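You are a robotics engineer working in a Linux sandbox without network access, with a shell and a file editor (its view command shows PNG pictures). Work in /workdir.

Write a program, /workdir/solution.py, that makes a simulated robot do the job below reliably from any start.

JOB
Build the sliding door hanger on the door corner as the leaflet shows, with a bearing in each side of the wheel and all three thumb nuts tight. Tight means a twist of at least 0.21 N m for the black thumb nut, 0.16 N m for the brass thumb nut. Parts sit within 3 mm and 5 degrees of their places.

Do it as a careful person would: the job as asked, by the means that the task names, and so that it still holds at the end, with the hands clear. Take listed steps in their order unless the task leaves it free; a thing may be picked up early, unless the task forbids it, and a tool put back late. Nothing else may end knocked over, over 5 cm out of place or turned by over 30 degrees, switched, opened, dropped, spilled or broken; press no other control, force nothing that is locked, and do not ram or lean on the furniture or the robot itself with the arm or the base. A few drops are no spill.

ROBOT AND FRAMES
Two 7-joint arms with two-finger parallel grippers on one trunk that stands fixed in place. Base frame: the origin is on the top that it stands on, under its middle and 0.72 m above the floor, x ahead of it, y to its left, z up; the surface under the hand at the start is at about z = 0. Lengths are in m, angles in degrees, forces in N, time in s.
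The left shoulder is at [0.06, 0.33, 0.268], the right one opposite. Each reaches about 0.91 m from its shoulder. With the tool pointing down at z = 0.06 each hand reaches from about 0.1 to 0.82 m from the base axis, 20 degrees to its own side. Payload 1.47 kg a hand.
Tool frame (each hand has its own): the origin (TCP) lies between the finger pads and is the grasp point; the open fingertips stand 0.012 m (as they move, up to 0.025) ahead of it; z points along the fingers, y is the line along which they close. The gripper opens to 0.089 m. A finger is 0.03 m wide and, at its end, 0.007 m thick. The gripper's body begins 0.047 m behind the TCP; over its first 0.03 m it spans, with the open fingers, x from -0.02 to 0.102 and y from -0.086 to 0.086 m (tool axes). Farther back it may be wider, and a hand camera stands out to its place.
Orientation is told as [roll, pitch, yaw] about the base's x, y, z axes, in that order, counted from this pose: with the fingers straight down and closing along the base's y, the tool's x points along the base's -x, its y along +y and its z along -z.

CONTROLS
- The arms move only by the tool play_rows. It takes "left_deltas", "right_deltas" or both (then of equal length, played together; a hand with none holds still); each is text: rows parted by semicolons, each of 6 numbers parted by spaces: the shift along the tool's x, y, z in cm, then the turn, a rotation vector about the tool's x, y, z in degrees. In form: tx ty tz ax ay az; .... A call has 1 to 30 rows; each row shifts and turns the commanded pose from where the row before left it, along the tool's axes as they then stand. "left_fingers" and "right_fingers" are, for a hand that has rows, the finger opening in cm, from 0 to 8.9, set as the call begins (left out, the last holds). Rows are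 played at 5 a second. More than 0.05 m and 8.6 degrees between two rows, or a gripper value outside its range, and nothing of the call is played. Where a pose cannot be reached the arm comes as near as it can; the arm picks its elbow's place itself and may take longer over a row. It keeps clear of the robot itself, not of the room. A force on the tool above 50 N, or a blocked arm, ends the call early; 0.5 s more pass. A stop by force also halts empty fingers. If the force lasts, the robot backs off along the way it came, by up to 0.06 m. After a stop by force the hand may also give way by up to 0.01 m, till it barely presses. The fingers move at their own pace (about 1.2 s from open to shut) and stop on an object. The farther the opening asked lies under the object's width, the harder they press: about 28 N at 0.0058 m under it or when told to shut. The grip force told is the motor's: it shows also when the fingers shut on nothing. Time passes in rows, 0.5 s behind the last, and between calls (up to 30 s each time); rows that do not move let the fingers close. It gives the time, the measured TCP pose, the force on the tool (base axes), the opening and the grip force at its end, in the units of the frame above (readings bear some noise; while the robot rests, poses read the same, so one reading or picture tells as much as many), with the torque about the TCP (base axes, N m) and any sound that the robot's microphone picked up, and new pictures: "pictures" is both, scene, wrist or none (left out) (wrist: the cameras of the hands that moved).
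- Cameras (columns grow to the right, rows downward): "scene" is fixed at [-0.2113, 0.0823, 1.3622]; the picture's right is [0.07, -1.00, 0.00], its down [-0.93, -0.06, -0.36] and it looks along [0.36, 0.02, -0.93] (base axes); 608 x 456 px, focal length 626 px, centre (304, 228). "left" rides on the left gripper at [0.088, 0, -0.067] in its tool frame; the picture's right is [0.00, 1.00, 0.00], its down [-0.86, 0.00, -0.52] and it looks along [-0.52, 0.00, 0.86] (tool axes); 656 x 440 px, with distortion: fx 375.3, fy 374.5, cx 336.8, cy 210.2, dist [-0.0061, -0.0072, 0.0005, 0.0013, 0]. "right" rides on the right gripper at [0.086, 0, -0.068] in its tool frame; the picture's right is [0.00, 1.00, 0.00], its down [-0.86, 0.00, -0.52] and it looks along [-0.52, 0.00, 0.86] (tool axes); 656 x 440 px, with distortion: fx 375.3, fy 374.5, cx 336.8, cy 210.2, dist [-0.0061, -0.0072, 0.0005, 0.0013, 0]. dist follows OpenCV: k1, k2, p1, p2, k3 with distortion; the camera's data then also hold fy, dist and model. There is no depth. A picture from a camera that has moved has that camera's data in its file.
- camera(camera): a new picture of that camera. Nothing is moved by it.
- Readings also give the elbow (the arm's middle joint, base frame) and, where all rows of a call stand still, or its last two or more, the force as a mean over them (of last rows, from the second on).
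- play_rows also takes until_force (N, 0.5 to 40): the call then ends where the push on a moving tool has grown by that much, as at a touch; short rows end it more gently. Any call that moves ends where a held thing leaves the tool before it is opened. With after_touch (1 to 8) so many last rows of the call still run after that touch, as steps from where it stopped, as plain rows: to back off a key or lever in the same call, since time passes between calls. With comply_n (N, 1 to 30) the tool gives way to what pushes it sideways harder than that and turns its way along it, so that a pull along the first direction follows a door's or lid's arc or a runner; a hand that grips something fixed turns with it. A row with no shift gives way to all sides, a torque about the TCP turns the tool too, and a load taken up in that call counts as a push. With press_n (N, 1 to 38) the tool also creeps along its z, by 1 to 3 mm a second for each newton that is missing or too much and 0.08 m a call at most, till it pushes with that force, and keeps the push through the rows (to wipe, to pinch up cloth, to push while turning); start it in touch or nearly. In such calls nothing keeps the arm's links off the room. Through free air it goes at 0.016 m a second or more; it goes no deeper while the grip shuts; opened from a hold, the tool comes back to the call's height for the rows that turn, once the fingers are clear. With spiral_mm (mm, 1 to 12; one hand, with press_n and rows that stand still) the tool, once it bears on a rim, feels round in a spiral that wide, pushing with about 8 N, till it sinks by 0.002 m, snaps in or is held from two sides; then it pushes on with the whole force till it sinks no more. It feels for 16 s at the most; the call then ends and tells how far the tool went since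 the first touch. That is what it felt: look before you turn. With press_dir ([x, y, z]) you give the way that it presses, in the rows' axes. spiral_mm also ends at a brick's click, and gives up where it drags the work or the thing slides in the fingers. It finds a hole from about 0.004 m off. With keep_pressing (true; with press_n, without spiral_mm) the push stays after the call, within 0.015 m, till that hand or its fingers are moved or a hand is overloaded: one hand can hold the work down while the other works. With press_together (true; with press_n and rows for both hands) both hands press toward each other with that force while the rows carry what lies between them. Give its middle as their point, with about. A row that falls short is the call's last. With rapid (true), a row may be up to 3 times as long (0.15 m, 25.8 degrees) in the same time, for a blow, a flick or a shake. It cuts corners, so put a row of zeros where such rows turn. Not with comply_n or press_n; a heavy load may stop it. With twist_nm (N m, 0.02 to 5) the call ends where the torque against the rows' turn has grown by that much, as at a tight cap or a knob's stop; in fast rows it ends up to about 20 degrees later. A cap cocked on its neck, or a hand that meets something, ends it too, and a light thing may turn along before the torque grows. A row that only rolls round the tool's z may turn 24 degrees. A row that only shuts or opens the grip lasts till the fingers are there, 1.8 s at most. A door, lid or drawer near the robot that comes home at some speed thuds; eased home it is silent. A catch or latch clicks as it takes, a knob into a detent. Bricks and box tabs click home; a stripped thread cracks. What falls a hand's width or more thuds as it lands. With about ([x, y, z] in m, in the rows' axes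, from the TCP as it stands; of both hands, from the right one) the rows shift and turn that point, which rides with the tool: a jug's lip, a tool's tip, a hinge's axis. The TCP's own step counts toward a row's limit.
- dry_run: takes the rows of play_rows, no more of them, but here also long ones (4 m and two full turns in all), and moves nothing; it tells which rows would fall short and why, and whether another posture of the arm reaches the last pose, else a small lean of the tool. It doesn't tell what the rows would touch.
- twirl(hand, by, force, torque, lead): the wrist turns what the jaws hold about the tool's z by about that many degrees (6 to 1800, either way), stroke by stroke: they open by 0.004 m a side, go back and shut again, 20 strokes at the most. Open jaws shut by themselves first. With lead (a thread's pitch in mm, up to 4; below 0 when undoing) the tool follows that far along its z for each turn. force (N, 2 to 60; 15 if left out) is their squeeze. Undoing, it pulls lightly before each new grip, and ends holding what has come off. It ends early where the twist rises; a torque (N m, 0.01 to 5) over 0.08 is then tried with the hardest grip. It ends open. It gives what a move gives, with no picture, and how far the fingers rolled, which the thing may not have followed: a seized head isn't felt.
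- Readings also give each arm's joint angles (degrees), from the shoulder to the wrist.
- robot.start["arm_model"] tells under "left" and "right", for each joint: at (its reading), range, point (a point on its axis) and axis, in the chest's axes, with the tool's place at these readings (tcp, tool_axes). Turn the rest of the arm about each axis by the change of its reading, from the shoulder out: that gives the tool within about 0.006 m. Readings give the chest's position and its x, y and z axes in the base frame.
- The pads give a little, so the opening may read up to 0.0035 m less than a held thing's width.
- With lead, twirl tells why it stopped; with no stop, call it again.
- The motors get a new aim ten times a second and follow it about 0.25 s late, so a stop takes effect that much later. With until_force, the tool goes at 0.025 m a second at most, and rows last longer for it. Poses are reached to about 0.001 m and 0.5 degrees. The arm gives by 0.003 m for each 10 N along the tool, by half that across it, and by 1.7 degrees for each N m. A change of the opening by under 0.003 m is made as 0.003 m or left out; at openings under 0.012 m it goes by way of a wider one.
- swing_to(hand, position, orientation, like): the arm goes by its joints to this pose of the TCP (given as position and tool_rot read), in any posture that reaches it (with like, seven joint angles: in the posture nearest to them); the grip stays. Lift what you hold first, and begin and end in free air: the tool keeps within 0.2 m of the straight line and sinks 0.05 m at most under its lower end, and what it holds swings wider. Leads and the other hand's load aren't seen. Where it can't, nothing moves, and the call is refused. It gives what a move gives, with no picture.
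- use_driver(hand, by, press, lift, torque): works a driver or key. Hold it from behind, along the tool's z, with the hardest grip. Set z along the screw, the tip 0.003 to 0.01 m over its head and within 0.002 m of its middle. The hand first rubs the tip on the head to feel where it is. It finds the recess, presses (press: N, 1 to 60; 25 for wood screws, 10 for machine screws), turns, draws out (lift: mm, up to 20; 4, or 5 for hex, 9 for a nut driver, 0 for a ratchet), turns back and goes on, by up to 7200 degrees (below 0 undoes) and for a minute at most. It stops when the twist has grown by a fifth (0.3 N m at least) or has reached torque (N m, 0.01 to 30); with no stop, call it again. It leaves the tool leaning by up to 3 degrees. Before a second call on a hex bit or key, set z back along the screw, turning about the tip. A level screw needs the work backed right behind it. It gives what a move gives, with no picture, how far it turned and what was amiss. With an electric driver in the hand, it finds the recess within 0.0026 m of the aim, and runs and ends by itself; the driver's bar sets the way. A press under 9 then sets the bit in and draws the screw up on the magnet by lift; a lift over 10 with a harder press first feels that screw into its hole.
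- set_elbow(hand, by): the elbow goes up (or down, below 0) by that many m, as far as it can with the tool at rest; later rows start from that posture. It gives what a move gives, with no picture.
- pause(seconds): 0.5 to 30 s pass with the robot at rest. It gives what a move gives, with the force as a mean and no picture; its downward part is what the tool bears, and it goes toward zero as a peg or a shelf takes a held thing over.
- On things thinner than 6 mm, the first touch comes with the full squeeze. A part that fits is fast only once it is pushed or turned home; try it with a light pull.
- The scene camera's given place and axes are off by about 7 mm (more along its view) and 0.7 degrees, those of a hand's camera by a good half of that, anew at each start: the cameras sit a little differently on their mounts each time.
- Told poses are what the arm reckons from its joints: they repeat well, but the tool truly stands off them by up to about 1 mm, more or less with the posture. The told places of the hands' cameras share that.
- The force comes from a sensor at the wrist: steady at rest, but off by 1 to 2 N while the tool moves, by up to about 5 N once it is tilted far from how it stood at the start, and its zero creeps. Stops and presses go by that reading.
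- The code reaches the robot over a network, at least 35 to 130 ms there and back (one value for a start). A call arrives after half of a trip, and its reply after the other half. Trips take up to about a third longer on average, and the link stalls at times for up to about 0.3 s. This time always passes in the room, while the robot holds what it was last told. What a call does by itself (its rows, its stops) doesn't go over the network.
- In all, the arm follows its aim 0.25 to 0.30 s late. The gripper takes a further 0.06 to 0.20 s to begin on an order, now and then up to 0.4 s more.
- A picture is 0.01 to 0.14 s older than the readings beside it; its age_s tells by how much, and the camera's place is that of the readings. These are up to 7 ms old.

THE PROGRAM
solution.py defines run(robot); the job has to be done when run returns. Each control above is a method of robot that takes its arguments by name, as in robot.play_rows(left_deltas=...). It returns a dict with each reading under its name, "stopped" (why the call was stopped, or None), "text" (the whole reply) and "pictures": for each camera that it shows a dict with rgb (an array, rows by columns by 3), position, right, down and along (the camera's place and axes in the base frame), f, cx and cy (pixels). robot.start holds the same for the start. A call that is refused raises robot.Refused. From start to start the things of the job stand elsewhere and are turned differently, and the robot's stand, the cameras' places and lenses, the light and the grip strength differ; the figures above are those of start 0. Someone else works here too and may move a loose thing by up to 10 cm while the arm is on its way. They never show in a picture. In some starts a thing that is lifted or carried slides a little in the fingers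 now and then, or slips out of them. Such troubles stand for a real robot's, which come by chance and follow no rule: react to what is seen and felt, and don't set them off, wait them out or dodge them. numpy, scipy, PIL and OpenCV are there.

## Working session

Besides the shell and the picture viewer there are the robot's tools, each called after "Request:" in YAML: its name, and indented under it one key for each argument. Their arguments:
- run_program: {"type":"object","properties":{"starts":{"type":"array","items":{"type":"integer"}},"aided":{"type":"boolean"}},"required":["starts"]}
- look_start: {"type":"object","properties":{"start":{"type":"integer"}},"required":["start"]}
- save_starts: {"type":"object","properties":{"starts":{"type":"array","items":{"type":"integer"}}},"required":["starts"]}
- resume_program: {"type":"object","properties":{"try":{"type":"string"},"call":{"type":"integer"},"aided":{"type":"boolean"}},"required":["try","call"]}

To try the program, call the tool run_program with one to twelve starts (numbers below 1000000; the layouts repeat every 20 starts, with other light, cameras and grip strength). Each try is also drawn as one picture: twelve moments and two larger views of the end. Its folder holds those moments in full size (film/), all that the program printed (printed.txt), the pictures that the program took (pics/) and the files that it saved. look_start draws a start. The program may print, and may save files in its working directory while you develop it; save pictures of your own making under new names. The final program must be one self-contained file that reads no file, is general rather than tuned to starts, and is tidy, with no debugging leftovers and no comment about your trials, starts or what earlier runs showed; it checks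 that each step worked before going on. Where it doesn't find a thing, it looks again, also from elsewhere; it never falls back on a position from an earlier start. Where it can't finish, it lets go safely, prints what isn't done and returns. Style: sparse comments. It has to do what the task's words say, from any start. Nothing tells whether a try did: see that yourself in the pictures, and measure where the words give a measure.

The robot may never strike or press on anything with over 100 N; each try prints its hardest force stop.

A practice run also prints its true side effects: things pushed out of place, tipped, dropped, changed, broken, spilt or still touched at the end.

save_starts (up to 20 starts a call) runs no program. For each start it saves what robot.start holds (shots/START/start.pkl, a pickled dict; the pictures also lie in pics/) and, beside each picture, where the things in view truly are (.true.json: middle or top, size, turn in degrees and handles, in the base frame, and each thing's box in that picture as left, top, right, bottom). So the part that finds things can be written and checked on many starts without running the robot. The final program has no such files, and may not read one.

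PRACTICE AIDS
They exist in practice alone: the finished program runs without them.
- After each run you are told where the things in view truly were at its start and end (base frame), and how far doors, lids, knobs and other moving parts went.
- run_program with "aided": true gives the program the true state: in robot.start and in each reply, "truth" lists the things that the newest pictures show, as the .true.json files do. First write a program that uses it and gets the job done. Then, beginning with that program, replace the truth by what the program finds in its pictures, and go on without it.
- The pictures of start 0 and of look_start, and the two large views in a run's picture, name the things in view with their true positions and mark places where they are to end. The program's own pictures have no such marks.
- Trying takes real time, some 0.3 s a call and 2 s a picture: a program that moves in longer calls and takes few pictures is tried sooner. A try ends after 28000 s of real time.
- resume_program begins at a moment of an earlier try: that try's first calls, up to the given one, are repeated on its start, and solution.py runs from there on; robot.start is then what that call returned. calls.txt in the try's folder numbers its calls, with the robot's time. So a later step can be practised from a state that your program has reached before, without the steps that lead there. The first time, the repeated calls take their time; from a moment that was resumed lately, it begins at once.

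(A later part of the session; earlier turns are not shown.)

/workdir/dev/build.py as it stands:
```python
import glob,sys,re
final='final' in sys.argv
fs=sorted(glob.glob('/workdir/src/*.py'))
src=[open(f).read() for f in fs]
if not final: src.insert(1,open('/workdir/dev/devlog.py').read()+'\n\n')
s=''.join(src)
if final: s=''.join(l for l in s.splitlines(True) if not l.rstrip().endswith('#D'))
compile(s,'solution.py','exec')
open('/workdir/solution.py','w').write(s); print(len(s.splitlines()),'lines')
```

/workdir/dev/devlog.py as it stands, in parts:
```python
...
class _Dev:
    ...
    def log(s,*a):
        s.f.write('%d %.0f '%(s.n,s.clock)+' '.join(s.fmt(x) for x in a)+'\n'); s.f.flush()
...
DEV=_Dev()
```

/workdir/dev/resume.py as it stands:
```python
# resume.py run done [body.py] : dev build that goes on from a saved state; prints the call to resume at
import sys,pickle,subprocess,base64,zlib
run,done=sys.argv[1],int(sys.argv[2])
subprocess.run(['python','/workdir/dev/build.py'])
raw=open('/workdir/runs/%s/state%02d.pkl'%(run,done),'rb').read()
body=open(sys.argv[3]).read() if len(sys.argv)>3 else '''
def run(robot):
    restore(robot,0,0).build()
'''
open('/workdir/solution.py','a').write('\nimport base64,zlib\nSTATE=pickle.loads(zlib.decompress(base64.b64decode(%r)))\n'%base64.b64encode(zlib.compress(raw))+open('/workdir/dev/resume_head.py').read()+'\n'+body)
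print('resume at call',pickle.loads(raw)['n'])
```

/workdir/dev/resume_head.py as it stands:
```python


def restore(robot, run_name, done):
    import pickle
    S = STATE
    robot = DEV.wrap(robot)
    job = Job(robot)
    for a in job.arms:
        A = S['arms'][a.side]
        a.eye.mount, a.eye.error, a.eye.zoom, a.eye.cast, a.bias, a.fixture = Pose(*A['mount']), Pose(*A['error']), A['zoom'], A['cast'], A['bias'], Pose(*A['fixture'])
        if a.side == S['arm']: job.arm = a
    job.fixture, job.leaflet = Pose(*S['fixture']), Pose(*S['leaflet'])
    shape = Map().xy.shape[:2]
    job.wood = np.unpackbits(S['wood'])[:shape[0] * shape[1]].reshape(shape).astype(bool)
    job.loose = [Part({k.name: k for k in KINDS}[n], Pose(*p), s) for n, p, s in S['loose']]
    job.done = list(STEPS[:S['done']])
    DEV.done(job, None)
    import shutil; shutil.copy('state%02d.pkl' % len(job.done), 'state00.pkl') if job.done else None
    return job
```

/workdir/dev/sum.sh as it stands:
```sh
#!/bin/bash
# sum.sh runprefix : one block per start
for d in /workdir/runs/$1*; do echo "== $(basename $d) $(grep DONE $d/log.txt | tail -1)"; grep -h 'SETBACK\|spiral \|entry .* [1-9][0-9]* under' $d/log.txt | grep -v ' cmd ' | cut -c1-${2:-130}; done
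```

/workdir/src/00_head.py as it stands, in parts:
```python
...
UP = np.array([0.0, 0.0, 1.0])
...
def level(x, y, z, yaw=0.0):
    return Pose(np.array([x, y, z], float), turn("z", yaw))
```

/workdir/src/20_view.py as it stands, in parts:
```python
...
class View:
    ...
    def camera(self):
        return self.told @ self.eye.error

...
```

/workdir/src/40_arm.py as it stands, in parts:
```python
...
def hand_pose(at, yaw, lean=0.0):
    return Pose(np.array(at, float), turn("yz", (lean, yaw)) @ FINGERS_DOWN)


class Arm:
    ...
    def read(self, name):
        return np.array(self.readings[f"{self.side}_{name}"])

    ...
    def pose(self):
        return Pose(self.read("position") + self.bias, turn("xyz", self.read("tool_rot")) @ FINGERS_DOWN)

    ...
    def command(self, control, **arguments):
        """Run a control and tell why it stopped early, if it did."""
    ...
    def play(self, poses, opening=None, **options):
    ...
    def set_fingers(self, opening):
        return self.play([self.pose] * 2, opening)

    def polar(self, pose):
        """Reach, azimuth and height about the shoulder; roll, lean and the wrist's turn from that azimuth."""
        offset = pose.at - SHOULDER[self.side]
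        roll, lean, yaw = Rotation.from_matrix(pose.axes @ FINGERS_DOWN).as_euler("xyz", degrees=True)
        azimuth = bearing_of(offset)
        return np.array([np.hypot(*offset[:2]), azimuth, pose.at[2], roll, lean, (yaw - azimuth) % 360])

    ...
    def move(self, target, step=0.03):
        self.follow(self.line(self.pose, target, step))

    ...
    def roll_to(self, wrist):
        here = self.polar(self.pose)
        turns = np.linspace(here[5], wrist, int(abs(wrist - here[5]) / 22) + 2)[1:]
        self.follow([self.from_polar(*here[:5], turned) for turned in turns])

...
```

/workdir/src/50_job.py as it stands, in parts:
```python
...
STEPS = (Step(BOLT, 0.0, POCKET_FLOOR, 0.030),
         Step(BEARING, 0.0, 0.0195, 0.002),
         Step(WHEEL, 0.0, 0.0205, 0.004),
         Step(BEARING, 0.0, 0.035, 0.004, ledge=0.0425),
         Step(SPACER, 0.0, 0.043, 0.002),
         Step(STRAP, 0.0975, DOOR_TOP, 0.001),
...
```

Request:
run_program:
  starts: [120,122,124,128,129,130,134,138]
  aided: true

```text
start 120: the program ran to its end; ended at 2709 s after 1709 calls; force stops 0; side effects: none; picture: runs/018_start120/film.png
truly, at the start (base frame, m): axle bolt middle [0.165, -0.184, 0.03], turned -15.0 degrees; ball bearing middle [0.442, -0.113, 0.004], turned 141.0 degrees; ball bearing middle [0.102, 0.029, 0.004], turned 156.0 degrees; grooved wheel middle [0.212, -0.007, 0.011], turned -65.0 degrees; steel spacer middle [0.443, -0.228, 0.005], turned -43.0 degrees; hanger strap middle [0.238, 0.22, 0.021], turned -87.0 degrees; black washer middle [0.357, 0.483, 0.024], turned -83.0 degrees; black washer middle [0.364, 0.424, 0.024], turned -83.0 degrees; brass washer middle [0.372, 0.364, 0.024], turned -83.0 degrees;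 black thumb nut middle [0.565, 0.332, 0.006], turned -42.0 degrees; black thumb nut middle [0.543, 0.123, 0.006], turned 76.0 degrees; brass thumb nut middle [0.417, 0.397, 0.018], turned -73.0 degrees; washer board middle [0.404, 0.429, 0.014], turned -83.0 degrees; leaflet middle [0.677, 0.063, 0.133], turned -90.0 degrees; tape measure middle [0.73, 0.6, 0.033], turned -101.0 degrees; strap rest middle [0.238, 0.22, 0.009], turned -87.0 degrees
truly, at the end (base frame, m): axle bolt middle [0.4, 0.025, 0.044], turned -34.0 degrees; grooved wheel middle [0.4, 0.025, 0.031], turned -131.0 degrees; hanger strap middle [0.4, 0.122, 0.056], turned -90.0 degrees; black washer middle [0.4, 0.14, 0.059], turned -112.0 degrees; brass washer middle [0.4, 0.025, 0.06], turned -95.0 degrees; black thumb nut middle [0.4, 0.14, 0.067], turned -80.0 degrees; black thumb nut middle [0.4, 0.22, 0.067], turned -139.0 degrees; brass thumb nut middle [0.4, 0.025, 0.067], turned -87.0 degrees; washer board middle [0.404, 0.429, 0.014], turned -83.0 degrees; tape measure middle [0.73, 0.6, 0.033], turned -101.0 degrees; strap rest middle [0.238, 0.22, 0.009], turned -87.0 degrees
bearing: stopped in row 12 (right hand): the held thing left the tool; the commanded pose is now the measured one
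The hanger is built and its three thumb nuts are tight.

start 122: the program ran to its end; ended at 2090 s after 1178 calls; force stops 0; side effects: none; picture: runs/018_start122/film.png
truly, at the start (base frame, m): axle bolt middle [0.302, -0.16, 0.03], turned 146.0 degrees; ball bearing middle [0.331, -0.086, 0.004], turned 89.0 degrees; ball bearing middle [0.409, -0.238, 0.004], turned -163.0 degrees; grooved wheel middle [0.048, -0.166, 0.011], turned -153.0 degrees; steel spacer middle [0.151, -0.117, 0.005], turned -31.0 degrees; hanger strap middle [0.128, 0.083, 0.021], turned -94.0 degrees; black washer middle [0.307, 0.52, 0.024], turned -93.0 degrees; black washer middle [0.304, 0.46, 0.024], turned -93.0 degrees; brass washer middle [0.301, 0.4, 0.024], turned -93.0 degrees; black thumb nut middle [0.431, 0.517, 0.012], turned 35.0 degrees; brass thumb nut middle [0.407, 0.375, 0.018], turned -58.0 degrees; washer board middle [0.344, 0.458, 0.014], turned -93.0 degrees; leaflet middle [0.59, 0.09, 0.133], turned -82.0 degrees; tape measure middle [0.63, 0.6, 0.033], turned -101.0 degrees; strap rest middle [0.128, 0.083, 0.009], turned -94.0 degrees
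truly, at the end (base frame, m): axle bolt middle [0.3, 0.025, 0.044], turned 146.0 degrees; ball bearing middle [0.3, 0.025, 0.038], turned -173.0 degrees; grooved wheel middle [0.3, 0.025, 0.031], turned 135.0 degrees; steel spacer middle [0.3, 0.025, 0.047], turned -106.0 degrees; hanger strap middle [0.3, 0.122, 0.056], turned -90.0 degrees; black washer middle [0.3, 0.14, 0.059], turned -122.0 degrees; brass washer middle [0.3, 0.025, 0.06], turned -112.0 degrees; black thumb nut middle [0.3, 0.22, 0.067], turned 178.0 degrees; black thumb nut middle [0.3, 0.14, 0.067], turned -33.0 degrees; brass thumb nut middle [0.3, 0.025, 0.067], turned -73.0 degrees; washer board middle [0.344, 0.458, 0.014], turned -93.0 degrees; tape measure middle [0.63, 0.6, 0.033], turned -101.0 degrees; slat stand middle [0.33, -0.895, 0.012], turned 0.0 degrees; spring clamp middle [0.652, -0.338, 0.012], turned -83.0 degrees
The hanger is built and its three thumb nuts are tight.

start 124: the program ran to its end; ended at 2511 s after 1681 calls; force stops 0; side effects: none; picture: runs/018_start124/film.png
truly, at the start (base frame, m): axle bolt middle [0.279, -0.452, 0.03], turned -23.0 degrees; ball bearing middle [0.57, 0.049, 0.004], turned 121.0 degrees; ball bearing middle [0.43, -0.223, 0.004], turned -73.0 degrees; grooved wheel middle [0.238, -0.111, 0.011], turned 66.0 degrees; steel spacer middle [0.374, -0.368, 0.005], turned 77.0 degrees; hanger strap middle [0.219, 0.078, 0.021], turned -58.0 degrees; black washer middle [0.363, 0.411, 0.024], turned -93.0 degrees; black washer middle [0.36, 0.351, 0.024], turned -93.0 degrees; brass washer middle [0.357, 0.291, 0.024], turned -93.0 degrees; black thumb nut middle [0.295, 0.475, 0.006], turned 166.0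 degrees; black thumb nut middle [0.186, 0.337, 0.006], turned -22.0 degrees; brass thumb nut middle [0.26, 0.289, 0.006], turned 9.0 degrees; washer board middle [0.4, 0.349, 0.014], turned -93.0 degrees; leaflet middle [0.712, 0.083, 0.133], turned -88.0 degrees; strap rest middle [0.219, 0.077, 0.009], turned -58.0 degrees
truly, at the end (base frame, m): grooved wheel middle [0.4, -0.075, 0.031], turned 12.0 degrees; hanger strap middle [0.4, 0.022, 0.056], turned -90.0 degrees; black thumb nut middle [0.4, 0.04, 0.067], turned 104.0 degrees; black thumb nut middle [0.4, 0.12, 0.067], turned -171.0 degrees; brass thumb nut middle [0.4, -0.075, 0.067], turned -81.0 degrees; washer board middle [0.4, 0.349, 0.014], turned -93.0 degrees; tape measure middle [0.73, 0.5, 0.033], turned -101.0 degrees
black thumb nut: it does not get tight
brass thumb nut: it is not where it was seen
The hanger is built and its three thumb nuts are tight.

start 128: the program ran to its end; ended at 2594 s after 1627 calls; force stops 0; side effects: none; picture: runs/018_start128/film.png
truly, at the start (base frame, m): axle bolt middle [0.438, -0.204, 0.03], turned -63.0 degrees; ball bearing middle [0.344, -0.267, 0.004], turned -174.0 degrees; ball bearing middle [0.339, -0.455, 0.004], turned 43.0 degrees; grooved wheel middle [0.197, -0.281, 0.011], turned 94.0 degrees; steel spacer middle [0.294, -0.213, 0.005], turned -3.0 degrees; hanger strap middle [0.221, -0.008, 0.021], turned -74.0 degrees; black washer middle [0.36, 0.39, 0.024], turned -90.0 degrees; black washer middle [0.36, 0.33, 0.024], turned -90.0 degrees; brass washer middle [0.36, 0.27, 0.024], turned -90.0 degrees; black thumb nut middle [0.276, 0.209, 0.006], turned 45.0 degrees; black thumb nut middle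 [0.333, 0.466, 0.006], turned -46.0 degrees; brass thumb nut middle [0.191, 0.232, 0.006], turned 56.0 degrees; washer board middle [0.4, 0.33, 0.014], turned -90.0 degrees; leaflet middle [0.684, 0.145, 0.133], turned -79.0 degrees; strap rest middle [0.221, -0.008, 0.009], turned -74.0 degrees
truly, at the end (base frame, m): grooved wheel middle [0.4, -0.075, 0.031], turned 79.0 degrees; hanger strap middle [0.4, 0.023, 0.056], turned -90.0 degrees; black thumb nut middle [0.4, 0.04, 0.067], turned 48.0 degrees; black thumb nut middle [0.4, 0.12, 0.067], turned -111.0 degrees; brass thumb nut middle [0.4, -0.075, 0.067], turned -5.0 degrees; washer board middle [0.4, 0.33, 0.014], turned -90.0 degrees; tape measure middle [0.73, 0.5, 0.033], turned -101.0 degrees
bearing: the fingers did not close on it
The hanger is built and its three thumb nuts are tight.

start 129: the program ran to its end; ended at 1949 s after 1426 calls; force stops 0; side effects: hg nut1 is still touched; picture: runs/018_start129/film.png
truly, at the start (base frame, m): axle bolt middle [0.099, -0.22, 0.03], turned -177.0 degrees; ball bearing middle [0.508, -0.11, 0.004], turned 70.0 degrees; ball bearing middle [0.366, -0.274, 0.004], turned -5.0 degrees; grooved wheel middle [0.316, -0.393, 0.011], turned -106.0 degrees; steel spacer middle [0.49, -0.277, 0.005], turned -30.0 degrees; hanger strap middle [0.213, -0.064, 0.021], turned -83.0 degrees; black washer middle [0.298, 0.331, 0.024], turned -88.0 degrees; black washer middle [0.3, 0.271, 0.024], turned -88.0 degrees; brass washer middle [0.302, 0.211, 0.024], turned -88.0 degrees; black thumb nut middle [0.166, 0.143, 0.006], turned -172.0 degrees; black thumb nut middle [0.154, 0.349, 0.006], turned -23.0 degrees; brass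 thumb nut middle [0.486, 0.307, 0.006], turned 75.0 degrees; washer board middle [0.34, 0.272, 0.014], turned -88.0 degrees; leaflet middle [0.651, 0.002, 0.133], turned -91.0 degrees; strap rest middle [0.213, -0.064, 0.009], turned -83.0 degrees
truly, at the end (base frame, m): axle bolt middle [0.35, -0.125, 0.044], turned 150.0 degrees; ball bearing middle [0.35, -0.125, 0.038], turned -75.0 degrees; grooved wheel middle [0.35, -0.125, 0.031], turned -96.0 degrees; hanger strap middle [0.35, -0.027, 0.056], turned -90.0 degrees; black washer middle [0.35, -0.01, 0.059], turned -89.0 degrees; black washer middle [0.35, 0.07, 0.06], turned -75.0 degrees; brass washer middle [0.35, -0.124, 0.059], turned -58.0 degrees; black thumb nut middle [0.35, -0.01, 0.067], turned 75.0 degrees; black thumb nut middle [0.154, 0.349, 0.007], turned -23.0 degrees; brass thumb nut middle [0.486, 0.307, 0.006], turned 75.0 degrees; washer board middle [0.34, 0.272, 0.014], turned -88.0 degrees; spring clamp middle [0.702, -0.488, 0.012], turned -83.0 degrees; strap rest middle [0.213, -0.064, 0.009], turned -83.0 degrees
bearing: the fingers did not close on it
black thumb nut: it does not get tight
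black thumb nut: the left hand fell short of its aim
black thumb nut: the left hand fell short of its aim
black thumb nut: the left hand fell short of its aim
black thumb nut: the left hand fell short of its aim
black thumb nut: the left hand fell short of its aim
black thumb nut: the left hand fell short of its aim
black thumb nut: the left hand fell short of its aim
black thumb nut: the left hand fell short of its aim
black thumb nut: the left hand fell short of its aim
Stopped: the black thumb nut could not be fitted. Not fitted: black thumb nut, brass thumb nut.
The hand could not be parked: the left hand fell short of its aim

start 130: the program ran to its end; ended at 338 s after 189 calls; force stops 0; side effects: none; picture: runs/018_start130/film.png
truly, at the start (base frame, m): axle bolt middle [0.491, -0.027, 0.03], turned 66.0 degrees; ball bearing middle [0.418, -0.338, 0.004], turned -121.0 degrees; grooved wheel middle [0.302, -0.383, 0.011], turned -90.0 degrees; steel spacer middle [0.327, -0.55, 0.005], turned -32.0 degrees; hanger strap middle [0.203, -0.192, 0.021], turned -86.0 degrees; black washer middle [0.307, 0.255, 0.024], turned -89.0 degrees; black washer middle [0.308, 0.195, 0.024], turned -89.0 degrees; brass washer middle [0.309, 0.135, 0.024], turned -89.0 degrees; black thumb nut middle [0.553, 0.193, 0.006], turned 50.0 degrees; black thumb nut middle [0.189, 0.069, 0.006], turned -123.0 degrees; brass thumb nut middle [0.367, 0.206, 0.018], turned -125.0 degrees; leaflet middle [0.64, -0.067, 0.133], turned -96.0 degrees; strap rest middle [0.203, -0.192, 0.009], turned -86.0 degrees; washer board middle [0.348, 0.196, 0.014], turned -89.0 degrees
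truly, at the end (base frame, m): axle bolt middle [0.35, -0.225, 0.044], turned -90.0 degrees; ball bearing middle [0.35, -0.225, 0.024], turned -121.0 degrees; ball bearing middle [0.123, -0.398, 0.004], turned 31.0 degrees; grooved wheel middle [0.35, -0.225, 0.031], turned -80.0 degrees; hanger strap middle [0.203, -0.192, 0.021], turned -86.0 degrees; black washer middle [0.307, 0.255, 0.024], turned -89.0 degrees; black washer middle [0.308, 0.195, 0.024], turned -89.0 degrees; brass washer middle [0.309, 0.135, 0.024], turned -89.0 degrees; black thumb nut middle [0.553, 0.193, 0.006], turned 50.0 degrees; black thumb nut middle [0.189, 0.069, 0.006], turned -123.0 degrees; brass thumb nut middle [0.367, 0.206, 0.018], turned -125.0 degrees; strap rest middle [0.203, -0.192, 0.009], turned -86.0 degrees; tape measure middle [0.68, 0.35, 0.033], turned -101.0 degrees; washer board middle [0.348, 0.196, 0.014], turned -89.0 degrees
bearing: the fingers did not close on it
bearing: the fingers did not close on it
bearing: the fingers did not close on it
bearing: the fingers did not close on it
bearing: the right hand fell short of its aim
bearing: the right hand fell short of its aim
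bearing: the right hand fell short of its aim
bearing: the right hand fell short of its aim
bearing: the right hand fell short of its aim
Stopped: the bearing could not be fitted. Not fitted: bearing, spacer, strap, brass washer, black washer, black washer, black thumb nut, black thumb nut, brass thumb nut.
The hand could not be parked: the right hand fell short of its aim

start 134: the program ran to its end; ended at 2089 s after 1205 calls; force stops 0; side effects: none; picture: runs/018_start134/film.png
truly, at the start (base frame, m): axle bolt middle [0.264, -0.252, 0.03], turned 140.0 degrees; ball bearing middle [0.255, -0.308, 0.004], turned -144.0 degrees; ball bearing middle [0.482, -0.302, 0.004], turned 117.0 degrees; grooved wheel middle [0.148, -0.26, 0.011], turned 157.0 degrees; steel spacer middle [0.338, -0.314, 0.005], turned -45.0 degrees; hanger strap middle [0.166, 0.012, 0.021], turned -97.0 degrees; black washer middle [0.26, 0.34, 0.024], turned -90.0 degrees; black washer middle [0.26, 0.28, 0.024], turned -90.0 degrees; brass washer middle [0.26, 0.22, 0.024], turned -90.0 degrees; black thumb nut middle [0.288, 0.46, 0.006], turned -103.0 degrees; black thumb nut middle [0.413, 0.275, 0.006], turned -63.0 degrees; brass thumb nut middle [0.049, 0.103, 0.006], turned 77.0 degrees; leaflet middle [0.568, 0.069, 0.133], turned -92.0 degrees; washer board middle [0.3, 0.28, 0.014], turned -90.0 degrees; strap rest middle [0.166, 0.011, 0.009], turned -97.0 degrees; tape measure middle [0.63, 0.45, 0.033], turned -101.0 degrees
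truly, at the end (base frame, m): axle bolt middle [0.3, -0.125, 0.044], turned 146.0 degrees; ball bearing middle [0.3, -0.125, 0.038], turned 113.0 degrees; grooved wheel middle [0.301, -0.125, 0.031], turned 153.0 degrees; hanger strap middle [0.3, -0.027, 0.056], turned -90.0 degrees; black washer middle [0.3, -0.01, 0.059], turned -79.0 degrees; black washer middle [0.301, 0.07, 0.059], turned -163.0 degrees; brass washer middle [0.3, -0.125, 0.06], turned -60.0 degrees; black thumb nut middle [0.3, -0.01, 0.067], turned -159.0 degrees; black thumb nut middle [0.3, 0.07, 0.067], turned -8.0 degrees; brass thumb nut middle [0.3, -0.125, 0.067], turned 163.0 degrees; tape measure middle [0.63, 0.45, 0.033], turned -101.0 degrees; spring clamp middle [0.652, -0.488, 0.012], turned -83.0 degrees; washer board middle [0.3, 0.28, 0.014], turned -90.0 degrees
bearing: it is not where it was seen
bearing: the fingers did not close on it
The hanger is built and its three thumb nuts are tight.

start 138: the program ran to its end; ended at 3453 s after 2460 calls; force stops 0; side effects: none; picture: runs/018_start138/film.png
truly, at the start (base frame, m): axle bolt middle [0.369, -0.338, 0.03], turned -106.0 degrees; ball bearing middle [0.409, -0.424, 0.004], turned 163.0 degrees; ball bearing middle [0.464, -0.498, 0.004], turned 61.0 degrees; grooved wheel middle [0.294, -0.331, 0.011], turned -133.0 degrees; hanger strap middle [0.176, -0.211, 0.021], turned -82.0 degrees; black washer middle [0.257, 0.259, 0.024], turned -63.0 degrees; black washer middle [0.284, 0.205, 0.024], turned -63.0 degrees; brass washer middle [0.311, 0.151, 0.024], turned -63.0 degrees; black thumb nut middle [0.299, 0.311, 0.018], turned 74.0 degrees; black thumb nut middle [0.534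, 0.167, 0.006], turned 127.0 degrees; brass thumb nut middle [0.4, 0.076, 0.006], turned -176.0 degrees; washer board middle [0.32, 0.223, 0.014], turned -63.0 degrees; leaflet middle [0.602, -0.238, 0.133], turned -102.0 degrees; strap rest middle [0.176, -0.211, 0.009], turned -82.0 degrees; tape measure middle [0.68, 0.35, 0.033], turned -101.0 degrees
truly, at the end (base frame, m): axle bolt middle [0.35, -0.225, 0.044], turned -94.0 degrees; ball bearing middle [0.35, -0.225, 0.038], turned 132.0 degrees; grooved wheel middle [0.35, -0.225, 0.031], turned -67.0 degrees; hanger strap middle [0.35, -0.127, 0.056], turned -90.0 degrees; black washer middle [0.35, -0.03, 0.059], turned -136.0 degrees; black washer middle [0.351, -0.11, 0.059], turned -34.0 degrees; brass washer middle [0.35, -0.225, 0.06], turned -21.0 degrees; black thumb nut middle [0.35, -0.03, 0.067], turned 40.0 degrees; black thumb nut middle [0.35, -0.11, 0.067], turned 118.0 degrees; brass thumb nut middle [0.35, -0.225, 0.067], turned 98.0 degrees; leaflet middle [0.602, -0.238, 0.133], turned -102.0 degrees; tape measure middle [0.68, 0.35, 0.033], turned -101.0 degrees; washer board middle [0.32, 0.223, 0.014], turned -63.0 degrees
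black thumb nut: it does not get tight
black thumb nut: it does not get tight
The hanger is built and its three thumb nuts are tight.
```

```bash
cd /workdir; dev/sum.sh 018 110 | awk '!/entry/ || !seen[$5 $6 $7]++' | head -70; for s in 120 124 129 138; do echo $s; grep -h ' twist \| twirl [bf]' runs/018_start$s/log.txt | grep -v ' cmd ' | awk '/twirl/{if(l)print l; l=""; print substr($0,1,90)} /twist b/{l=$0} END{print l}' | head -14; done
```

```text
== 018_start120 1708 2704 DONE 12 brass thumb nut real 4665
104 199 spiral axle bolt under -0.0066 off [-0.0013 -0.0004]
159 294 SETBACK bearing stopped in row 12 (right hand): the held thing left the tool; the commanded pose is no
266 496 entry black washer 1 under -0.0073 off [-0.0000 0.0004]
311 570 entry black thumb nut 1 under -0.0044 off [-0.0003 0.0000]
== 018_start122 1177 2084 DONE 12 brass thumb nut real 3216
89 172 spiral axle bolt under -0.0067 off [0.0002 0.0011]
205 373 entry strap 1 under -0.0077 off [-0.0006 -0.0006]
== 018_start124 1680 2506 DONE 12 brass thumb nut real 4126
1008 1404 SETBACK black thumb nut it does not get tight
1589 2211 SETBACK brass thumb nut it is not where it was seen
== 018_start128 1626 2588 DONE 12 brass thumb nut real 4255
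85 157 spiral axle bolt under -0.0043 off [-0.0001 0.0013]
152 275 SETBACK bearing the fingers did not close on it
219 407 entry strap 1 under -0.0080 off [0.0000 0.0006]
== 018_start129 1406 1923 DONE 10 black thumb nut real 3422
150 260 SETBACK bearing the fingers did not close on it
1007 1462 SETBACK black thumb nut it does not get tight
1417 1941 SETBACK black thumb nut the left hand fell short of its aim
1418 1942 SETBACK black thumb nut the left hand fell short of its aim
1419 1943 SETBACK black thumb nut the left hand fell short of its aim
1420 1944 SETBACK black thumb nut the left hand fell short of its aim
1421 1945 SETBACK black thumb nut the left hand fell short of its aim
1422 1946 SETBACK black thumb nut the left hand fell short of its aim
1423 1946 SETBACK black thumb nut the left hand fell short of its aim
1424 1947 SETBACK black thumb nut the left hand fell short of its aim
1425 1948 SETBACK black thumb nut the left hand fell short of its aim
== 018_start130 129 234 DONE 3 wheel real 312
87 163 spiral axle bolt under -0.0068 off [-0.0007 0.0000]
138 247 SETBACK bearing the fingers did not close on it
153 276 SETBACK bearing the fingers did not close on it
168 304 SETBACK bearing the fingers did not close on it
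183 333 SETBACK bearing the fingers did not close on it
184 334 SETBACK bearing the right hand fell short of its aim
185 335 SETBACK bearing the right hand fell short of its aim
186 335 SETBACK bearing the right hand fell short of its aim
187 336 SETBACK bearing the right hand fell short of its aim
188 337 SETBACK bearing the right hand fell short of its aim
== 018_start134 1204 2082 DONE 12 brass thumb nut real 3396
87 156 spiral axle bolt under -0.0043 off [-0.0011 -0.0011]
98 178 SETBACK bearing it is not where it was seen
190 346 SETBACK bearing the fingers did not close on it
254 457 entry strap 1 under -0.0070 off [0.0000 -0.0006]
== 018_start138 2459 3448 DONE 12 brass thumb nut real 6026
85 151 spiral axle bolt under -0.0069 off [-0.0022 -0.0001]
200 346 entry strap 1 under -0.0001 off [0.0001 0.0003]
201 348 entry strap 1 under -0.0060 off [0.0000 0.0002]
892 1334 SETBACK black thumb nut it does not get tight
1832 2554 SETBACK black thumb nut it does not get tight
120
312 622 twirl black thumb nut off [-0.0001 0.0002 0.0038] None
314 675 twirl black thumb nut off [-0.0002 0.0007 0.0034] None
316 733 twirl black thumb nut off [-0.0005 0.0002 -0.0004] the twist at the wrist rose to 
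462 892 twist black thumb nut 28 0.1667 -0.0150
465 907 twirl black thumb nut off [0.0001 -0.0001 -0.0002] the twist at the wrist rose to 
612 1067 twist black thumb nut 29 0.1950 -0.0133
614 1082 twirl black thumb nut off [0.0001 0.0001 0.0005] the twist at the wrist rose to t
749 1229 twist black thumb nut 29 0.2150 -0.0100
751 1244 twirl black thumb nut off [0.0000 -0.0002 -0.0002] the twist at the wrist rose to
892 1398 twist black thumb nut 29 0.2283 -0.0200
914 1496 twirl black thumb nut off [-0.0002 -0.0008 0.0037] None
916 1556 twirl black thumb nut off [-0.0001 0.0006 0.0022] None
918 1605 twirl black thumb nut off [-0.0001 0.0000 0.0002] the twist at the wrist rose to 
1044 1742 twist black thumb nut 26 0.1867 -0.0133
124
267 511 twirl black thumb nut off [0.0013 0.0004 0.0044] None
269 564 twirl black thumb nut off [0.0008 0.0005 -0.0006] None
271 613 twirl black thumb nut off [0.0011 0.0006 -0.0000] the twist at the wrist rose to t
400 743 twist black thumb nut 29 0.1750 0.0067
402 757 twirl black thumb nut off [0.0009 0.0009 -0.0006] the twist at the wrist rose to t
513 866 twist black thumb nut 29 0.1817 0.0067
515 880 twirl black thumb nut off [0.0009 0.0004 -0.0006] the twist at the wrist rose to t
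638 1003 twist black thumb nut 23 0.2100 -0.0100
646 1021 twirl black thumb nut off [0.0007 0.0006 -0.0003] the twist at the wrist rose to 
758 1132 twist black thumb nut 24 0.1850 -0.0117
765 1150 twirl black thumb nut off [0.0010 0.0004 0.0001] the twist at the wrist rose to t
878 1262 twist black thumb nut 25 0.1950 -0.0100
884 1279 twirl black thumb nut off [0.0009 0.0004 -0.0002] the twist at the wrist rose to 
1001 1397 twist black thumb nut 23 0.1983 -0.0100
129
290 559 twirl black thumb nut off [0.0001 -0.0004 0.0063] None
292 621 twirl black thumb nut off [0.0003 -0.0002 0.0010] None
294 670 twirl black thumb nut off [-0.0000 0.0003 -0.0008] the twist at the wrist rose to 
411 791 twist black thumb nut 29 0.1350 0.0083
413 804 twirl black thumb nut off [0.0008 0.0004 0.0004] the twist at the wrist rose to th
548 943 twist black thumb nut 29 0.1800 -0.0033
550 957 twirl black thumb nut off [0.0005 0.0003 -0.0004] the twist at the wrist rose to t
673 1083 twist black thumb nut 29 0.2200 -0.0083
675 1097 twirl black thumb nut off [0.0002 0.0000 0.0002] the twist at the wrist rose to t
786 1210 twist black thumb nut 29 0.2100 -0.0083
788 1224 twirl black thumb nut off [0.0005 0.0002 -0.0006] the twist at the wrist rose to 
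885 1324 twist black thumb nut 21 0.1800 -0.0100
895 1346 twirl black thumb nut off [0.0002 -0.0001 -0.0000] the twist at the wrist rose to
1000 1454 twist black thumb nut 23 0.2183 -0.0100
138
289 560 twirl black thumb nut off [-0.0006 0.0001 0.0053] None
291 613 twirl black thumb nut off [-0.0009 -0.0003 0.0017] None
293 663 twirl black thumb nut off [-0.0003 -0.0002 0.0004] the twist at the wrist rose to 
392 765 twist black thumb nut 29 0.1583 0.0150
394 779 twirl black thumb nut off [-0.0006 -0.0005 -0.0007] the twist at the wrist rose to
499 886 twist black thumb nut 29 0.1700 0.0100
501 899 twirl black thumb nut off [-0.0006 -0.0010 -0.0003] the twist at the wrist rose to
599 1001 twist black thumb nut 22 0.1967 0.0150
608 1020 twirl black thumb nut off [-0.0008 -0.0001 -0.0006] the twist at the wrist rose t
694 1109 twist black thumb nut 22 0.1817 0.0200
703 1129 twirl black thumb nut off [-0.0005 -0.0007 0.0001] the twist at the wrist rose to
790 1218 twist black thumb nut 23 0.2050 0.0217
798 1237 twirl black thumb nut off [-0.0006 -0.0004 0.0005] the twist at the wrist rose to
884 1326 twist black thumb nut 22 0.1950 0.0183
```

```bash
cd /workdir && cat > tmp/e1.py <<'E'
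def run(robot):
    job=restore(robot,0,0); step=STEPS[9]
    arm=job.arm=job.arms[0]
    def nut():
        T=arm.robot.camera(camera='right')['truth']; return [(t['centre'][2],t['yaw']) for t in T if t['name']=='black thumb nut' and abs(t['centre'][1]-0.04)<0.01]
    def tq(tag): DEV.log('X',tag,'T',arm.read('torque')[2],'wrist',arm.polar(arm.pose)[5],'o',arm.opening)
    DEV.log('X nut',nut())
    for t in (0.02,0.04,0.06):
        s=arm.play([arm.pose@level(0,0,0,-3*k) for k in range(1,11)],twist_nm=t); tq('free %s %s'%(t,bool(s)))
    s=arm.command("twirl",hand=arm.side,by=800,lead=1.25); DEV.log('X nut',s,nut())
    at=step.pose(arm.fixture,0).at*[1,1,0]+UP*(0.065+0.025)
    for rate,target in ((2,0.08),(2,0.12),(2,0.16),(2,0.2),(2,0.23),(2,0.26),(2,0.29),(6,0.29),(6,0.33),(12,0.33),(12,0.37)):
        arm.roll_to(260); arm.move(hand_pose(at,arm.pose.yaw),0.001)
        arm.set_fingers(0)
        s=arm.play([arm.pose@level(0,0,0,rate*k) for k in range(1,min(31,120//rate))],twist_nm=target); tq('rolled %s %s %s'%(rate,target,bool(s)))
        arm.set_fingers(0.041); DEV.log('X nut',nut())
    arm.roll_to(260); arm.set_fingers(0)
    for i in range(3):
        arm.play([arm.pose@level(0,0,0,4.0)]); L=[arm.read('torque')[2]]
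        for j in range(8): arm.command('pause',seconds=0.5); L.append(arm.read('torque')[2])
        DEV.log('X decay',np.array(L))
    arm.set_fingers(0.041)
    for t in (0.02,0.04,0.06):
        s=arm.play([arm.pose@level(0,0,0,3*k) for k in range(1,11)],twist_nm=t); tq('free %s %s'%(t,bool(s)))
E
python dev/resume.py 016_start103 9 tmp/e1.py; sed -n '/^12[0-9] /p;/^13[0-9] /p' runs/018_start130/log.txt | cut -c1-260 | sed 's/ j \[[^]]*\]//' | tail -16;  sed -n '/^18[2-5] /p' runs/018_start130/log.txt | cut -c1-360; sed -n '/^141[4-8] /p' runs/018_start129/log.txt | cut -c1-360
```

```text
1517 lines
resume at call 258
127 232  cmd r play_rows {'right_deltas': 2, 'right_fingers': 6.72} [0.3492 -0.2250 0.0458] [0.0, 0.2, -179.9] F [0.4, 0.3, 0.0] o 0.0677 0.0000  
128 234  cmd r play_rows {'right_deltas': 6} [0.3491 -0.2249 0.1208] [-0.1, 0.2, -179.9] F [0.0, 0.7, 0.1] o 0.0677 0.1000  
129 234 seated wheel v129 score 0.64 moved [-0.3, 0.3, 0.3] tilt 0.0 err [-0.3  0.2  0.8] tilt 0
129 234 DONE 3 wheel real 312
130 235  cmd r play_rows {'right_deltas': 2} [0.3499 -0.2250 0.1351] [0.0, 0.2, -179.9] F [0.3, 0.8, 0.1] o 0.0677 0.0000  
131 235 dry right [0.1339 -0.4110 0.0339] [0.0000 -30.0 177.6] every row is in reach
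131 235 grasp bearing [0.1297 -0.4061 0.0047] right 130 -30 0.0400 cost 107.5 [0, 0]
132 240  cmd r play_rows {'right_deltas': 14, 'right_fingers': 4.0} [0.1621 -0.4453 0.1120] [0.2, -29.9, 129.9] F [0.8, 0.7, -0.2] o 0.0396 0.1000  
133 240 confirm bearing v133 score 0.70 moved [1.4, -0.5, 0.0] tilt 0.0 err [ 1.1 -0.5  0.7] tilt 0
134 241  cmd r play_rows {'right_deltas': 4} [0.1451 -0.4217 0.0595] [0.0, -30.3, 130.0] F [1.0, 1.2, -0.2] o 0.0396 0.0000  
135 241 confirm bearing v135 score 0.69 moved [-0.4, 0.1, -0.1] tilt 0.0 err [ 0.7 -0.4  0.6] tilt 0
136 243  cmd r play_rows {'right_deltas': 6} [0.1382 -0.4156 0.0423] [-0.3, -29.7, 130.2] F [1.0, 0.9, 0.0] o 0.0396 0.1000  
137 245  cmd r play_rows {'right_deltas': 7, 'until_force': 4} [0.1349 -0.4114 0.0343] [-0.3, -29.7, 130.1] F [0.9, 0.4, -0.1] o 0.0396 0.1000  
138 247  cmd r play_rows {'right_deltas': 2, 'right_fingers': 1.7999999999999998} [0.1356 -0.4125 0.0348] [-0.3, -29.6, 130.1] F [1.2, -0.2, 4.2] o 0.0187 2.8  
138 247 SETBACK bearing the fingers did not close on it
139 249  cmd r play_rows {'right_deltas': 5} [0.1351 -0.4115 0.1342] [-0.3, -29.7, 130.1] F [1.1, 0.9, -0.6] o 0.0176 0.0000  
182 330  cmd r play_rows {'right_deltas': 7, 'until_force': 4} [0.1285 -0.4054 0.0336] [-0.1, -29.9, 130.2] F [0.9, 1.2, 0.0] o 0.0396 0.1000 j [-67, -23, 22, 176, 11, 57, -7]  
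183 333  cmd r play_rows {'right_deltas': 2, 'right_fingers': 1.7999999999999998} [0.1298 -0.4062 0.0353] [-0.3, -29.8, 130.5] F [1.1, 0.8, -0.2] o 0.0180 0.1000 j [-66, -24, 22, 176, 11, 57, -8] STOP stopped in row 2 (right hand): the held thing left the tool; the commanded pose is now the measured one
183 333 SETBACK bearing the fingers did not close on it
184 334  cmd r play_rows {'right_deltas': 5} [0.1293 -0.4064 0.0462] [-0.3, -29.7, 130.5] F [1.1, 1.0, -0.3] o 0.0180 0.1000 j [-66, -27, 21, 175, 11, 61, -8]  right hand out of reach, approached as far as the arm can: row 1 (row 1: the arm would meet the robot's body; short by 0.014 m and 0.0 degrees)
184 334 SETBACK bearing the right hand fell short of its aim
185 335  cmd r play_rows {'right_deltas': 4} [0.1293 -0.4063 0.0462] [-0.3, -29.8, 130.5] F [1.2, 1.0, -0.3] o 0.0180 0.0000 j [-66, -27, 21, 175, 11, 61, -8]  right hand out of reach, approached as far as the arm can: row 1 (row 1: the arm would meet the robot's body; short by 0.03 m and 0.0 degrees)
185 335 SETBACK bearing the right hand fell short of its aim
1414 1936  cmd l play_rows {'left_deltas': 6} [0.1665 0.3524 0.0454] [0.0, -30.0, -170.1] F [-0.3, 0.7, 0.2] o 0.0414 0.0000 j [-18, -24, 9, 174, 4, 59, -4]  
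1415 1939  cmd l play_rows {'left_deltas': 10, 'until_force': 4} [0.1596 0.3512 0.0337] [0.0, -30.1, -169.6] F [0.1, 0.8, 0.5] o 0.0414 0.0000 j [-18, -22, 9, 176, 4, 56, -3]  
1416 1940  cmd l play_rows {'left_deltas': 2, 'left_fingers': 2.0} [0.1597 0.3513 0.0337] [0.0, -30.1, -169.6] F [0.2, 0.9, 0.3] o 0.0281 20.3 j [-18, -22, 9, 176, 4, 56, -3]  
1417 1941  cmd l play_rows {'left_deltas': 9} [0.1597 0.3513 0.0346] [0.0, -30.1, -169.6] F [-0.3, 0.7, -0.1] o 0.0281 20.6 j [-18, -22, 9, 176, 4, 56, -3]  left hand out of reach, approached as far as the arm can: row 2 (row 2: the arm would meet the robot's body; short by 0.003 m and 0.0 degrees)
1417 1941 SETBACK black thumb nut the left hand fell short of its aim
1418 1942  cmd l play_rows {'left_deltas': 5} [0.1598 0.3513 0.0346] [0.0, -30.1, -169.6] F [-0.3, 0.6, -0.2] o 0.0281 20.7 j [-18, -22, 9, 176, 4, 56, -3]  left hand out of reach, approached as far as the arm can: row 1 (row 1: the arm would meet the robot's body; short by 0.025 m and 0.0 degrees)
1418 1942 SETBACK black thumb nut the left hand fell short of its aim
```

Request:
resume_program:
  try: "016_start103"
  call: 293
  aided: true

```text
start 103: the program ran to its end; ended at 815 s after 107 calls; force stops 0; side effects: none; picture: runs/019_start103/film.png
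truly, at the start (base frame, m): axle bolt middle [0.335, -0.267, 0.03], turned 98.0 degrees; ball bearing middle [0.137, -0.007, 0.004], turned -78.0 degrees; ball bearing middle [0.491, -0.248, 0.004], turned -68.0 degrees; grooved wheel middle [0.158, -0.166, 0.011], turned 92.0 degrees; steel spacer middle [0.399, -0.414, 0.005], turned 89.0 degrees; hanger strap middle [0.271, -0.064, 0.021], turned -81.0 degrees; black washer middle [0.356, 0.369, 0.024], turned -85.0 degrees; black washer middle [0.361, 0.309, 0.024], turned -85.0 degrees; brass washer middle [0.366, 0.25, 0.024], turned -85.0 degrees; black thumb nut middle [0.18, 0.284, 0.006], turned -131.0 degrees; black thumb nut middle [0.596, 0.229, 0.006], turned 142.0 degrees; brass thumb nut middle [0.365, 0.46, 0.006], turned 43.0 degrees; washer board middle [0.401, 0.313, 0.014], turned -85.0 degrees; strap rest middle [0.271, -0.065, 0.009], turned -81.0 degrees; leaflet middle [0.679, -0.083, 0.133], turned -101.0 degrees
truly, at the end (base frame, m): axle bolt middle [0.4, -0.075, 0.044], turned 90.0 degrees; grooved wheel middle [0.4, -0.075, 0.031], turned 43.0 degrees; hanger strap middle [0.4, 0.023, 0.056], turned -90.0 degrees; black washer middle [0.4, 0.04, 0.059], turned -104.0 degrees; black washer middle [0.4, 0.12, 0.06], turned -75.0 degrees; brass washer middle [0.4, -0.076, 0.06], turned -74.0 degrees; black thumb nut middle [0.4, 0.04, 0.067], turned -149.0 degrees; black thumb nut middle [0.596, 0.229, 0.006], turned 142.0 degrees; brass thumb nut middle [0.365, 0.46, 0.006], turned 43.0 degrees; strap rest middle [0.271, -0.065, 0.009], turned -81.0 degrees; washer board middle [0.401, 0.313, 0.014], turned -85.0 degrees; leaflet middle [0.679, -0.083, 0.133], turned -101.0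 degrees; tape measure middle [0.73, 0.5, 0.033], turned -101.0 degrees
```

```bash
cd /workdir && grep ' X ' runs/019_start103/log.txt | cut -c1-200; grep twirl runs/019_start103/log.txt | cut -c1-300
```

```text
3 0 X nut [(0.068, 115.0)]
4 631 X free 0.02 False T 0.0000 wrist 52.2 o 0.0412
5 634 X free 0.04 False T 0.0000 wrist 82.6 o 0.0412
6 637 X free 0.06 False T 0.0000 wrist 112.3 o 0.0412
8 691 X nut it turns too hard, or the strokes slip, at about 0.32 N m [(0.067, -141.0)]
12 697 X rolled 2 0.08 True T -0.1800 wrist 259.4 o 0.0281
14 699 X nut [(0.067, -141.0)]
18 703 X rolled 2 0.12 True T -0.1600 wrist 259.3 o 0.0281
20 704 X nut [(0.067, -139.0)]
24 710 X rolled 2 0.16 True T -0.0700 wrist 249.3 o 0.0267
26 712 X nut [(0.067, -138.0)]
30 718 X rolled 2 0.2 True T -0.1700 wrist 249.0 o 0.0267
32 719 X nut [(0.067, -138.0)]
36 725 X rolled 2 0.23 True T -0.1300 wrist 247.3 o 0.0273
38 727 X nut [(0.067, -139.0)]
42 733 X rolled 2 0.26 True T -0.0600 wrist 244.4 o 0.0273
44 734 X nut [(0.067, -142.0)]
48 741 X rolled 2 0.29 True T -0.0200 wrist 243.1 o 0.0273
50 742 X nut [(0.067, -143.0)]
54 748 X rolled 6 0.29 True T -0.1700 wrist 238.9 o 0.0273
56 750 X nut [(0.067, -147.0)]
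60 755 X rolled 6 0.33 True T -0.0500 wrist 235.8 o 0.0273
62 756 X nut [(0.067, -148.0)]
66 764 X rolled 12 0.33 False T -0.0400 wrist 152.0 o 0.0273
68 765 X nut [(0.067, -149.0)]
72 774 X rolled 12 0.37 False T -0.0200 wrist 152.0 o 0.0273
74 775 X nut [(0.067, -149.0)]
85 787 X decay [0.2200 0.1500 0.1200 0.1200 0.1100 0.1000 0.1000 0.1100 0.0800]
94 796 X decay [0.1600 0.1200 0.1000 0.0200 0.0400 0.0500 0.0200 -0.0400 -0.0300]
103 806 X decay [0.1200 0.0700 0.0300 0.0300 -0.0300 0.0100 -0.0400 -0.0600 -0.0800]
105 810 X free 0.02 False T -0.0100 wrist 218.2 o 0.0409
106 812 X free 0.04 False T -0.0100 wrist 188.2 o 0.0409
107 815 X free 0.06 False T 0.0000 wrist 157.8 o 0.0409
7 691  cmd r twirl {'by': 800, 'lead': 1.25} [0.3989 0.0390 0.0866] [0.3, 0.6, 143.3] F [-0.3, 1.0, 0.1] o 0.0412 0.1000 j [39, 18, 9, 120, -5, 43, 88] STOP fingers rolled: 376.0 | strokes: 8 | stopped: it turns too hard, or the strokes slip, at about 0.32 N m
```

```bash
cd /workdir && cat > tmp/e1.py <<'E'
def run(robot):
    job=restore(robot,0,0); step=STEPS[9]
    arm=job.arm=job.arms[0]
    def nut():
        T=arm.robot.camera(camera='right')['truth']; return [t['yaw'] for t in T if t['name']=='black thumb nut' and abs(t['centre'][1]-0.04)<0.01]
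    at=step.pose(arm.fixture,0).at*[1,1,0]+UP*(0.065+0.025)
    s=arm.command("twirl",hand=arm.side,by=800,lead=1.25,torque=0.08); DEV.log('X nut',s,nut())
    for start in (260,245,253):
        for target in (0.1,0.16,0.21,0.25,0.28,0.31,0.35):
            arm.roll_to(start); arm.move(hand_pose(at,arm.pose.yaw),0.001)
            s=arm.play([arm.pose]*5+[arm.pose@level(0,0,0,2*k) for k in range(1,26)],0,twist_nm=target); w=arm.polar(arm.pose)[5]; t=arm.read('torque')[2]
            arm.set_fingers(0.036); DEV.log('X',start,target,bool(s),'rolled',start-w,'T',t,nut())
        arm.roll_to(start); arm.set_fingers(0); arm.play([arm.pose@level(0,0,0,-3*k) for k in range(1,16)]); arm.set_fingers(0.036); DEV.log('X loosened',nut())
E
python dev/resume.py 016_start103 9 tmp/e1.py; grep -h -o 'crack.*\|sound.*\|heard.*' runs/018*/log.txt | sort | uniq -c | sort -rn | head; for d in runs/018*; do echo $d $(grep "'[a-z]*_fingers': 0.0}" $d/log.txt | sed 's/.* o \([0-9.]*\) \([0-9.]*\) j.*/\1:\2/' | awk 'NR==1{print} END{print}') $(grep ' twist brass' $d/log.txt | tail -1); done
```

```text
1517 lines
resume at call 258
runs/018_start120 0.0281:27.7 0.0312:27.6 1704 2699 twist brass thumb nut 1 0.2450 -0.0300
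runs/018_start122 0.0276:28.0 0.0317:27.5 1173 2079 twist brass thumb nut 2 0.2100 0.0133
runs/018_start124 0.0276:26.8 0.0319:27.3 1676 2502 twist brass thumb nut 6 0.2683 -0.0200
runs/018_start128 0.0276:28.0 0.0316:27.6 1622 2583 twist brass thumb nut 2 0.2200 -0.0100
runs/018_start129 0.0278:27.9 0.0281:28.6
runs/018_start130
runs/018_start134 0.0277:26.5 0.0308:26.9 1200 2078 twist brass thumb nut 1 0.2600 0.0100
runs/018_start138 0.0277:27.5 0.0316:27.3 2455 3443 twist brass thumb nut 3 0.2483 -0.0267
```

Request:
resume_program:
  try: "016_start103"
  call: 293
  aided: true

```text
start 103: the program ran to its end; ended at 837 s after 124 calls; force stops 0; side effects: none; picture: runs/020_start103/film.png
truly, at the start (base frame, m): axle bolt middle [0.335, -0.267, 0.03], turned 98.0 degrees; ball bearing middle [0.137, -0.007, 0.004], turned -78.0 degrees; ball bearing middle [0.491, -0.248, 0.004], turned -68.0 degrees; grooved wheel middle [0.158, -0.166, 0.011], turned 92.0 degrees; steel spacer middle [0.399, -0.414, 0.005], turned 89.0 degrees; hanger strap middle [0.271, -0.064, 0.021], turned -81.0 degrees; black washer middle [0.356, 0.369, 0.024], turned -85.0 degrees; black washer middle [0.361, 0.309, 0.024], turned -85.0 degrees; brass washer middle [0.366, 0.25, 0.024], turned -85.0 degrees; black thumb nut middle [0.18, 0.284, 0.006], turned -131.0 degrees; black thumb nut middle [0.596, 0.229, 0.006], turned 142.0 degrees; brass thumb nut middle [0.365, 0.46, 0.006], turned 43.0 degrees; washer board middle [0.401, 0.313, 0.014], turned -85.0 degrees; strap rest middle [0.271, -0.065, 0.009], turned -81.0 degrees; leaflet middle [0.679, -0.083, 0.133], turned -101.0 degrees
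truly, at the end (base frame, m): axle bolt middle [0.4, -0.075, 0.044], turned 90.0 degrees; ball bearing middle [0.4, -0.075, 0.038], turned -161.0 degrees; grooved wheel middle [0.4, -0.075, 0.031], turned 43.0 degrees; hanger strap middle [0.4, 0.023, 0.056], turned -90.0 degrees; black washer middle [0.4, 0.04, 0.06], turned -105.0 degrees; black washer middle [0.4, 0.12, 0.06], turned -75.0 degrees; brass washer middle [0.4, -0.076, 0.06], turned -74.0 degrees; black thumb nut middle [0.4, 0.04, 0.067], turned -121.0 degrees; black thumb nut middle [0.596, 0.229, 0.006], turned 142.0 degrees; brass thumb nut middle [0.365, 0.46, 0.006], turned 43.0 degrees; strap rest middle [0.271, -0.065, 0.009], turned -81.0 degrees; washer board middle [0.401, 0.313, 0.014], turned -85.0 degrees; leaflet middle [0.679, -0.083, 0.133], turned -101.0 degrees; tape measure middle [0.73, 0.5, 0.033], turned -101.0 degrees
```

```bash
cd /workdir && grep ' X ' runs/020_start103/log.txt | cut -c1-200; grep twirl runs/020_start103/log.txt | cut -c1-300
```

```text
4 663 X nut the twist at the wrist rose to the torque asked for [-131.0]
9 669 X 260 0.1000 True rolled 1.6 T -0.1100 [-131.0]
14 675 X 260 0.1600 True rolled 3.4 T -0.1200 [-132.0]
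19 683 X 260 0.2100 True rolled 10.3 T -0.1400 [-137.0]
24 691 X 260 0.2500 True rolled 14.4 T -0.0900 [-141.0]
29 699 X 260 0.2800 True rolled 17.1 T -0.0800 [-143.0]
34 707 X 260 0.3100 True rolled 20.0 T -0.0700 [-145.0]
39 716 X 260 0.3500 True rolled 21.1 T -0.0700 [-146.0]
44 723 X loosened [-114.0]
49 732 X 245 0.1000 True rolled 12.9 T -0.0800 [-126.0]
54 739 X 245 0.1600 True rolled 7.8 T -0.1100 [-134.0]
59 745 X 245 0.2100 True rolled 4.0 T -0.0900 [-138.0]
64 751 X 245 0.2500 True rolled 2.7 T -0.0400 [-141.0]
69 757 X 245 0.2800 True rolled 2.8 T -0.1600 [-144.0]
74 763 X 245 0.3100 True rolled 4.4 T -0.0400 [-144.0]
79 770 X 245 0.3500 True rolled 6.4 T -0.0800 [-146.0]
84 777 X loosened [-100.0]
89 788 X 253 0.1000 True rolled 26.3 T -0.0700 [-128.0]
94 795 X 253 0.1600 True rolled 5.9 T -0.1000 [-134.0]
99 801 X 253 0.2100 True rolled 3.7 T -0.0900 [-138.0]
104 808 X 253 0.2500 True rolled 7.8 T -0.0200 [-141.0]
109 814 X 253 0.2800 True rolled 10.0 T -0.1400 [-143.0]
114 822 X 253 0.3100 True rolled 11.7 T -0.1200 [-144.0]
119 829 X 253 0.3500 True rolled 14.8 T -0.0700 [-146.0]
124 837 X loosened [-121.0]
3 663  cmd r twirl {'by': 800, 'lead': 1.25, 'torque': 0.08} [0.3987 0.0394 0.0885] [0.7, -0.6, -116.2] F [0.1, 0.4, -0.2] o 0.0412 0.0000 j [25, 19, 24, 120, -12, 44, -8] STOP fingers rolled: 233.0 | strokes: 4 | stopped: the twist at the wrist rose to the torque asked for
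```

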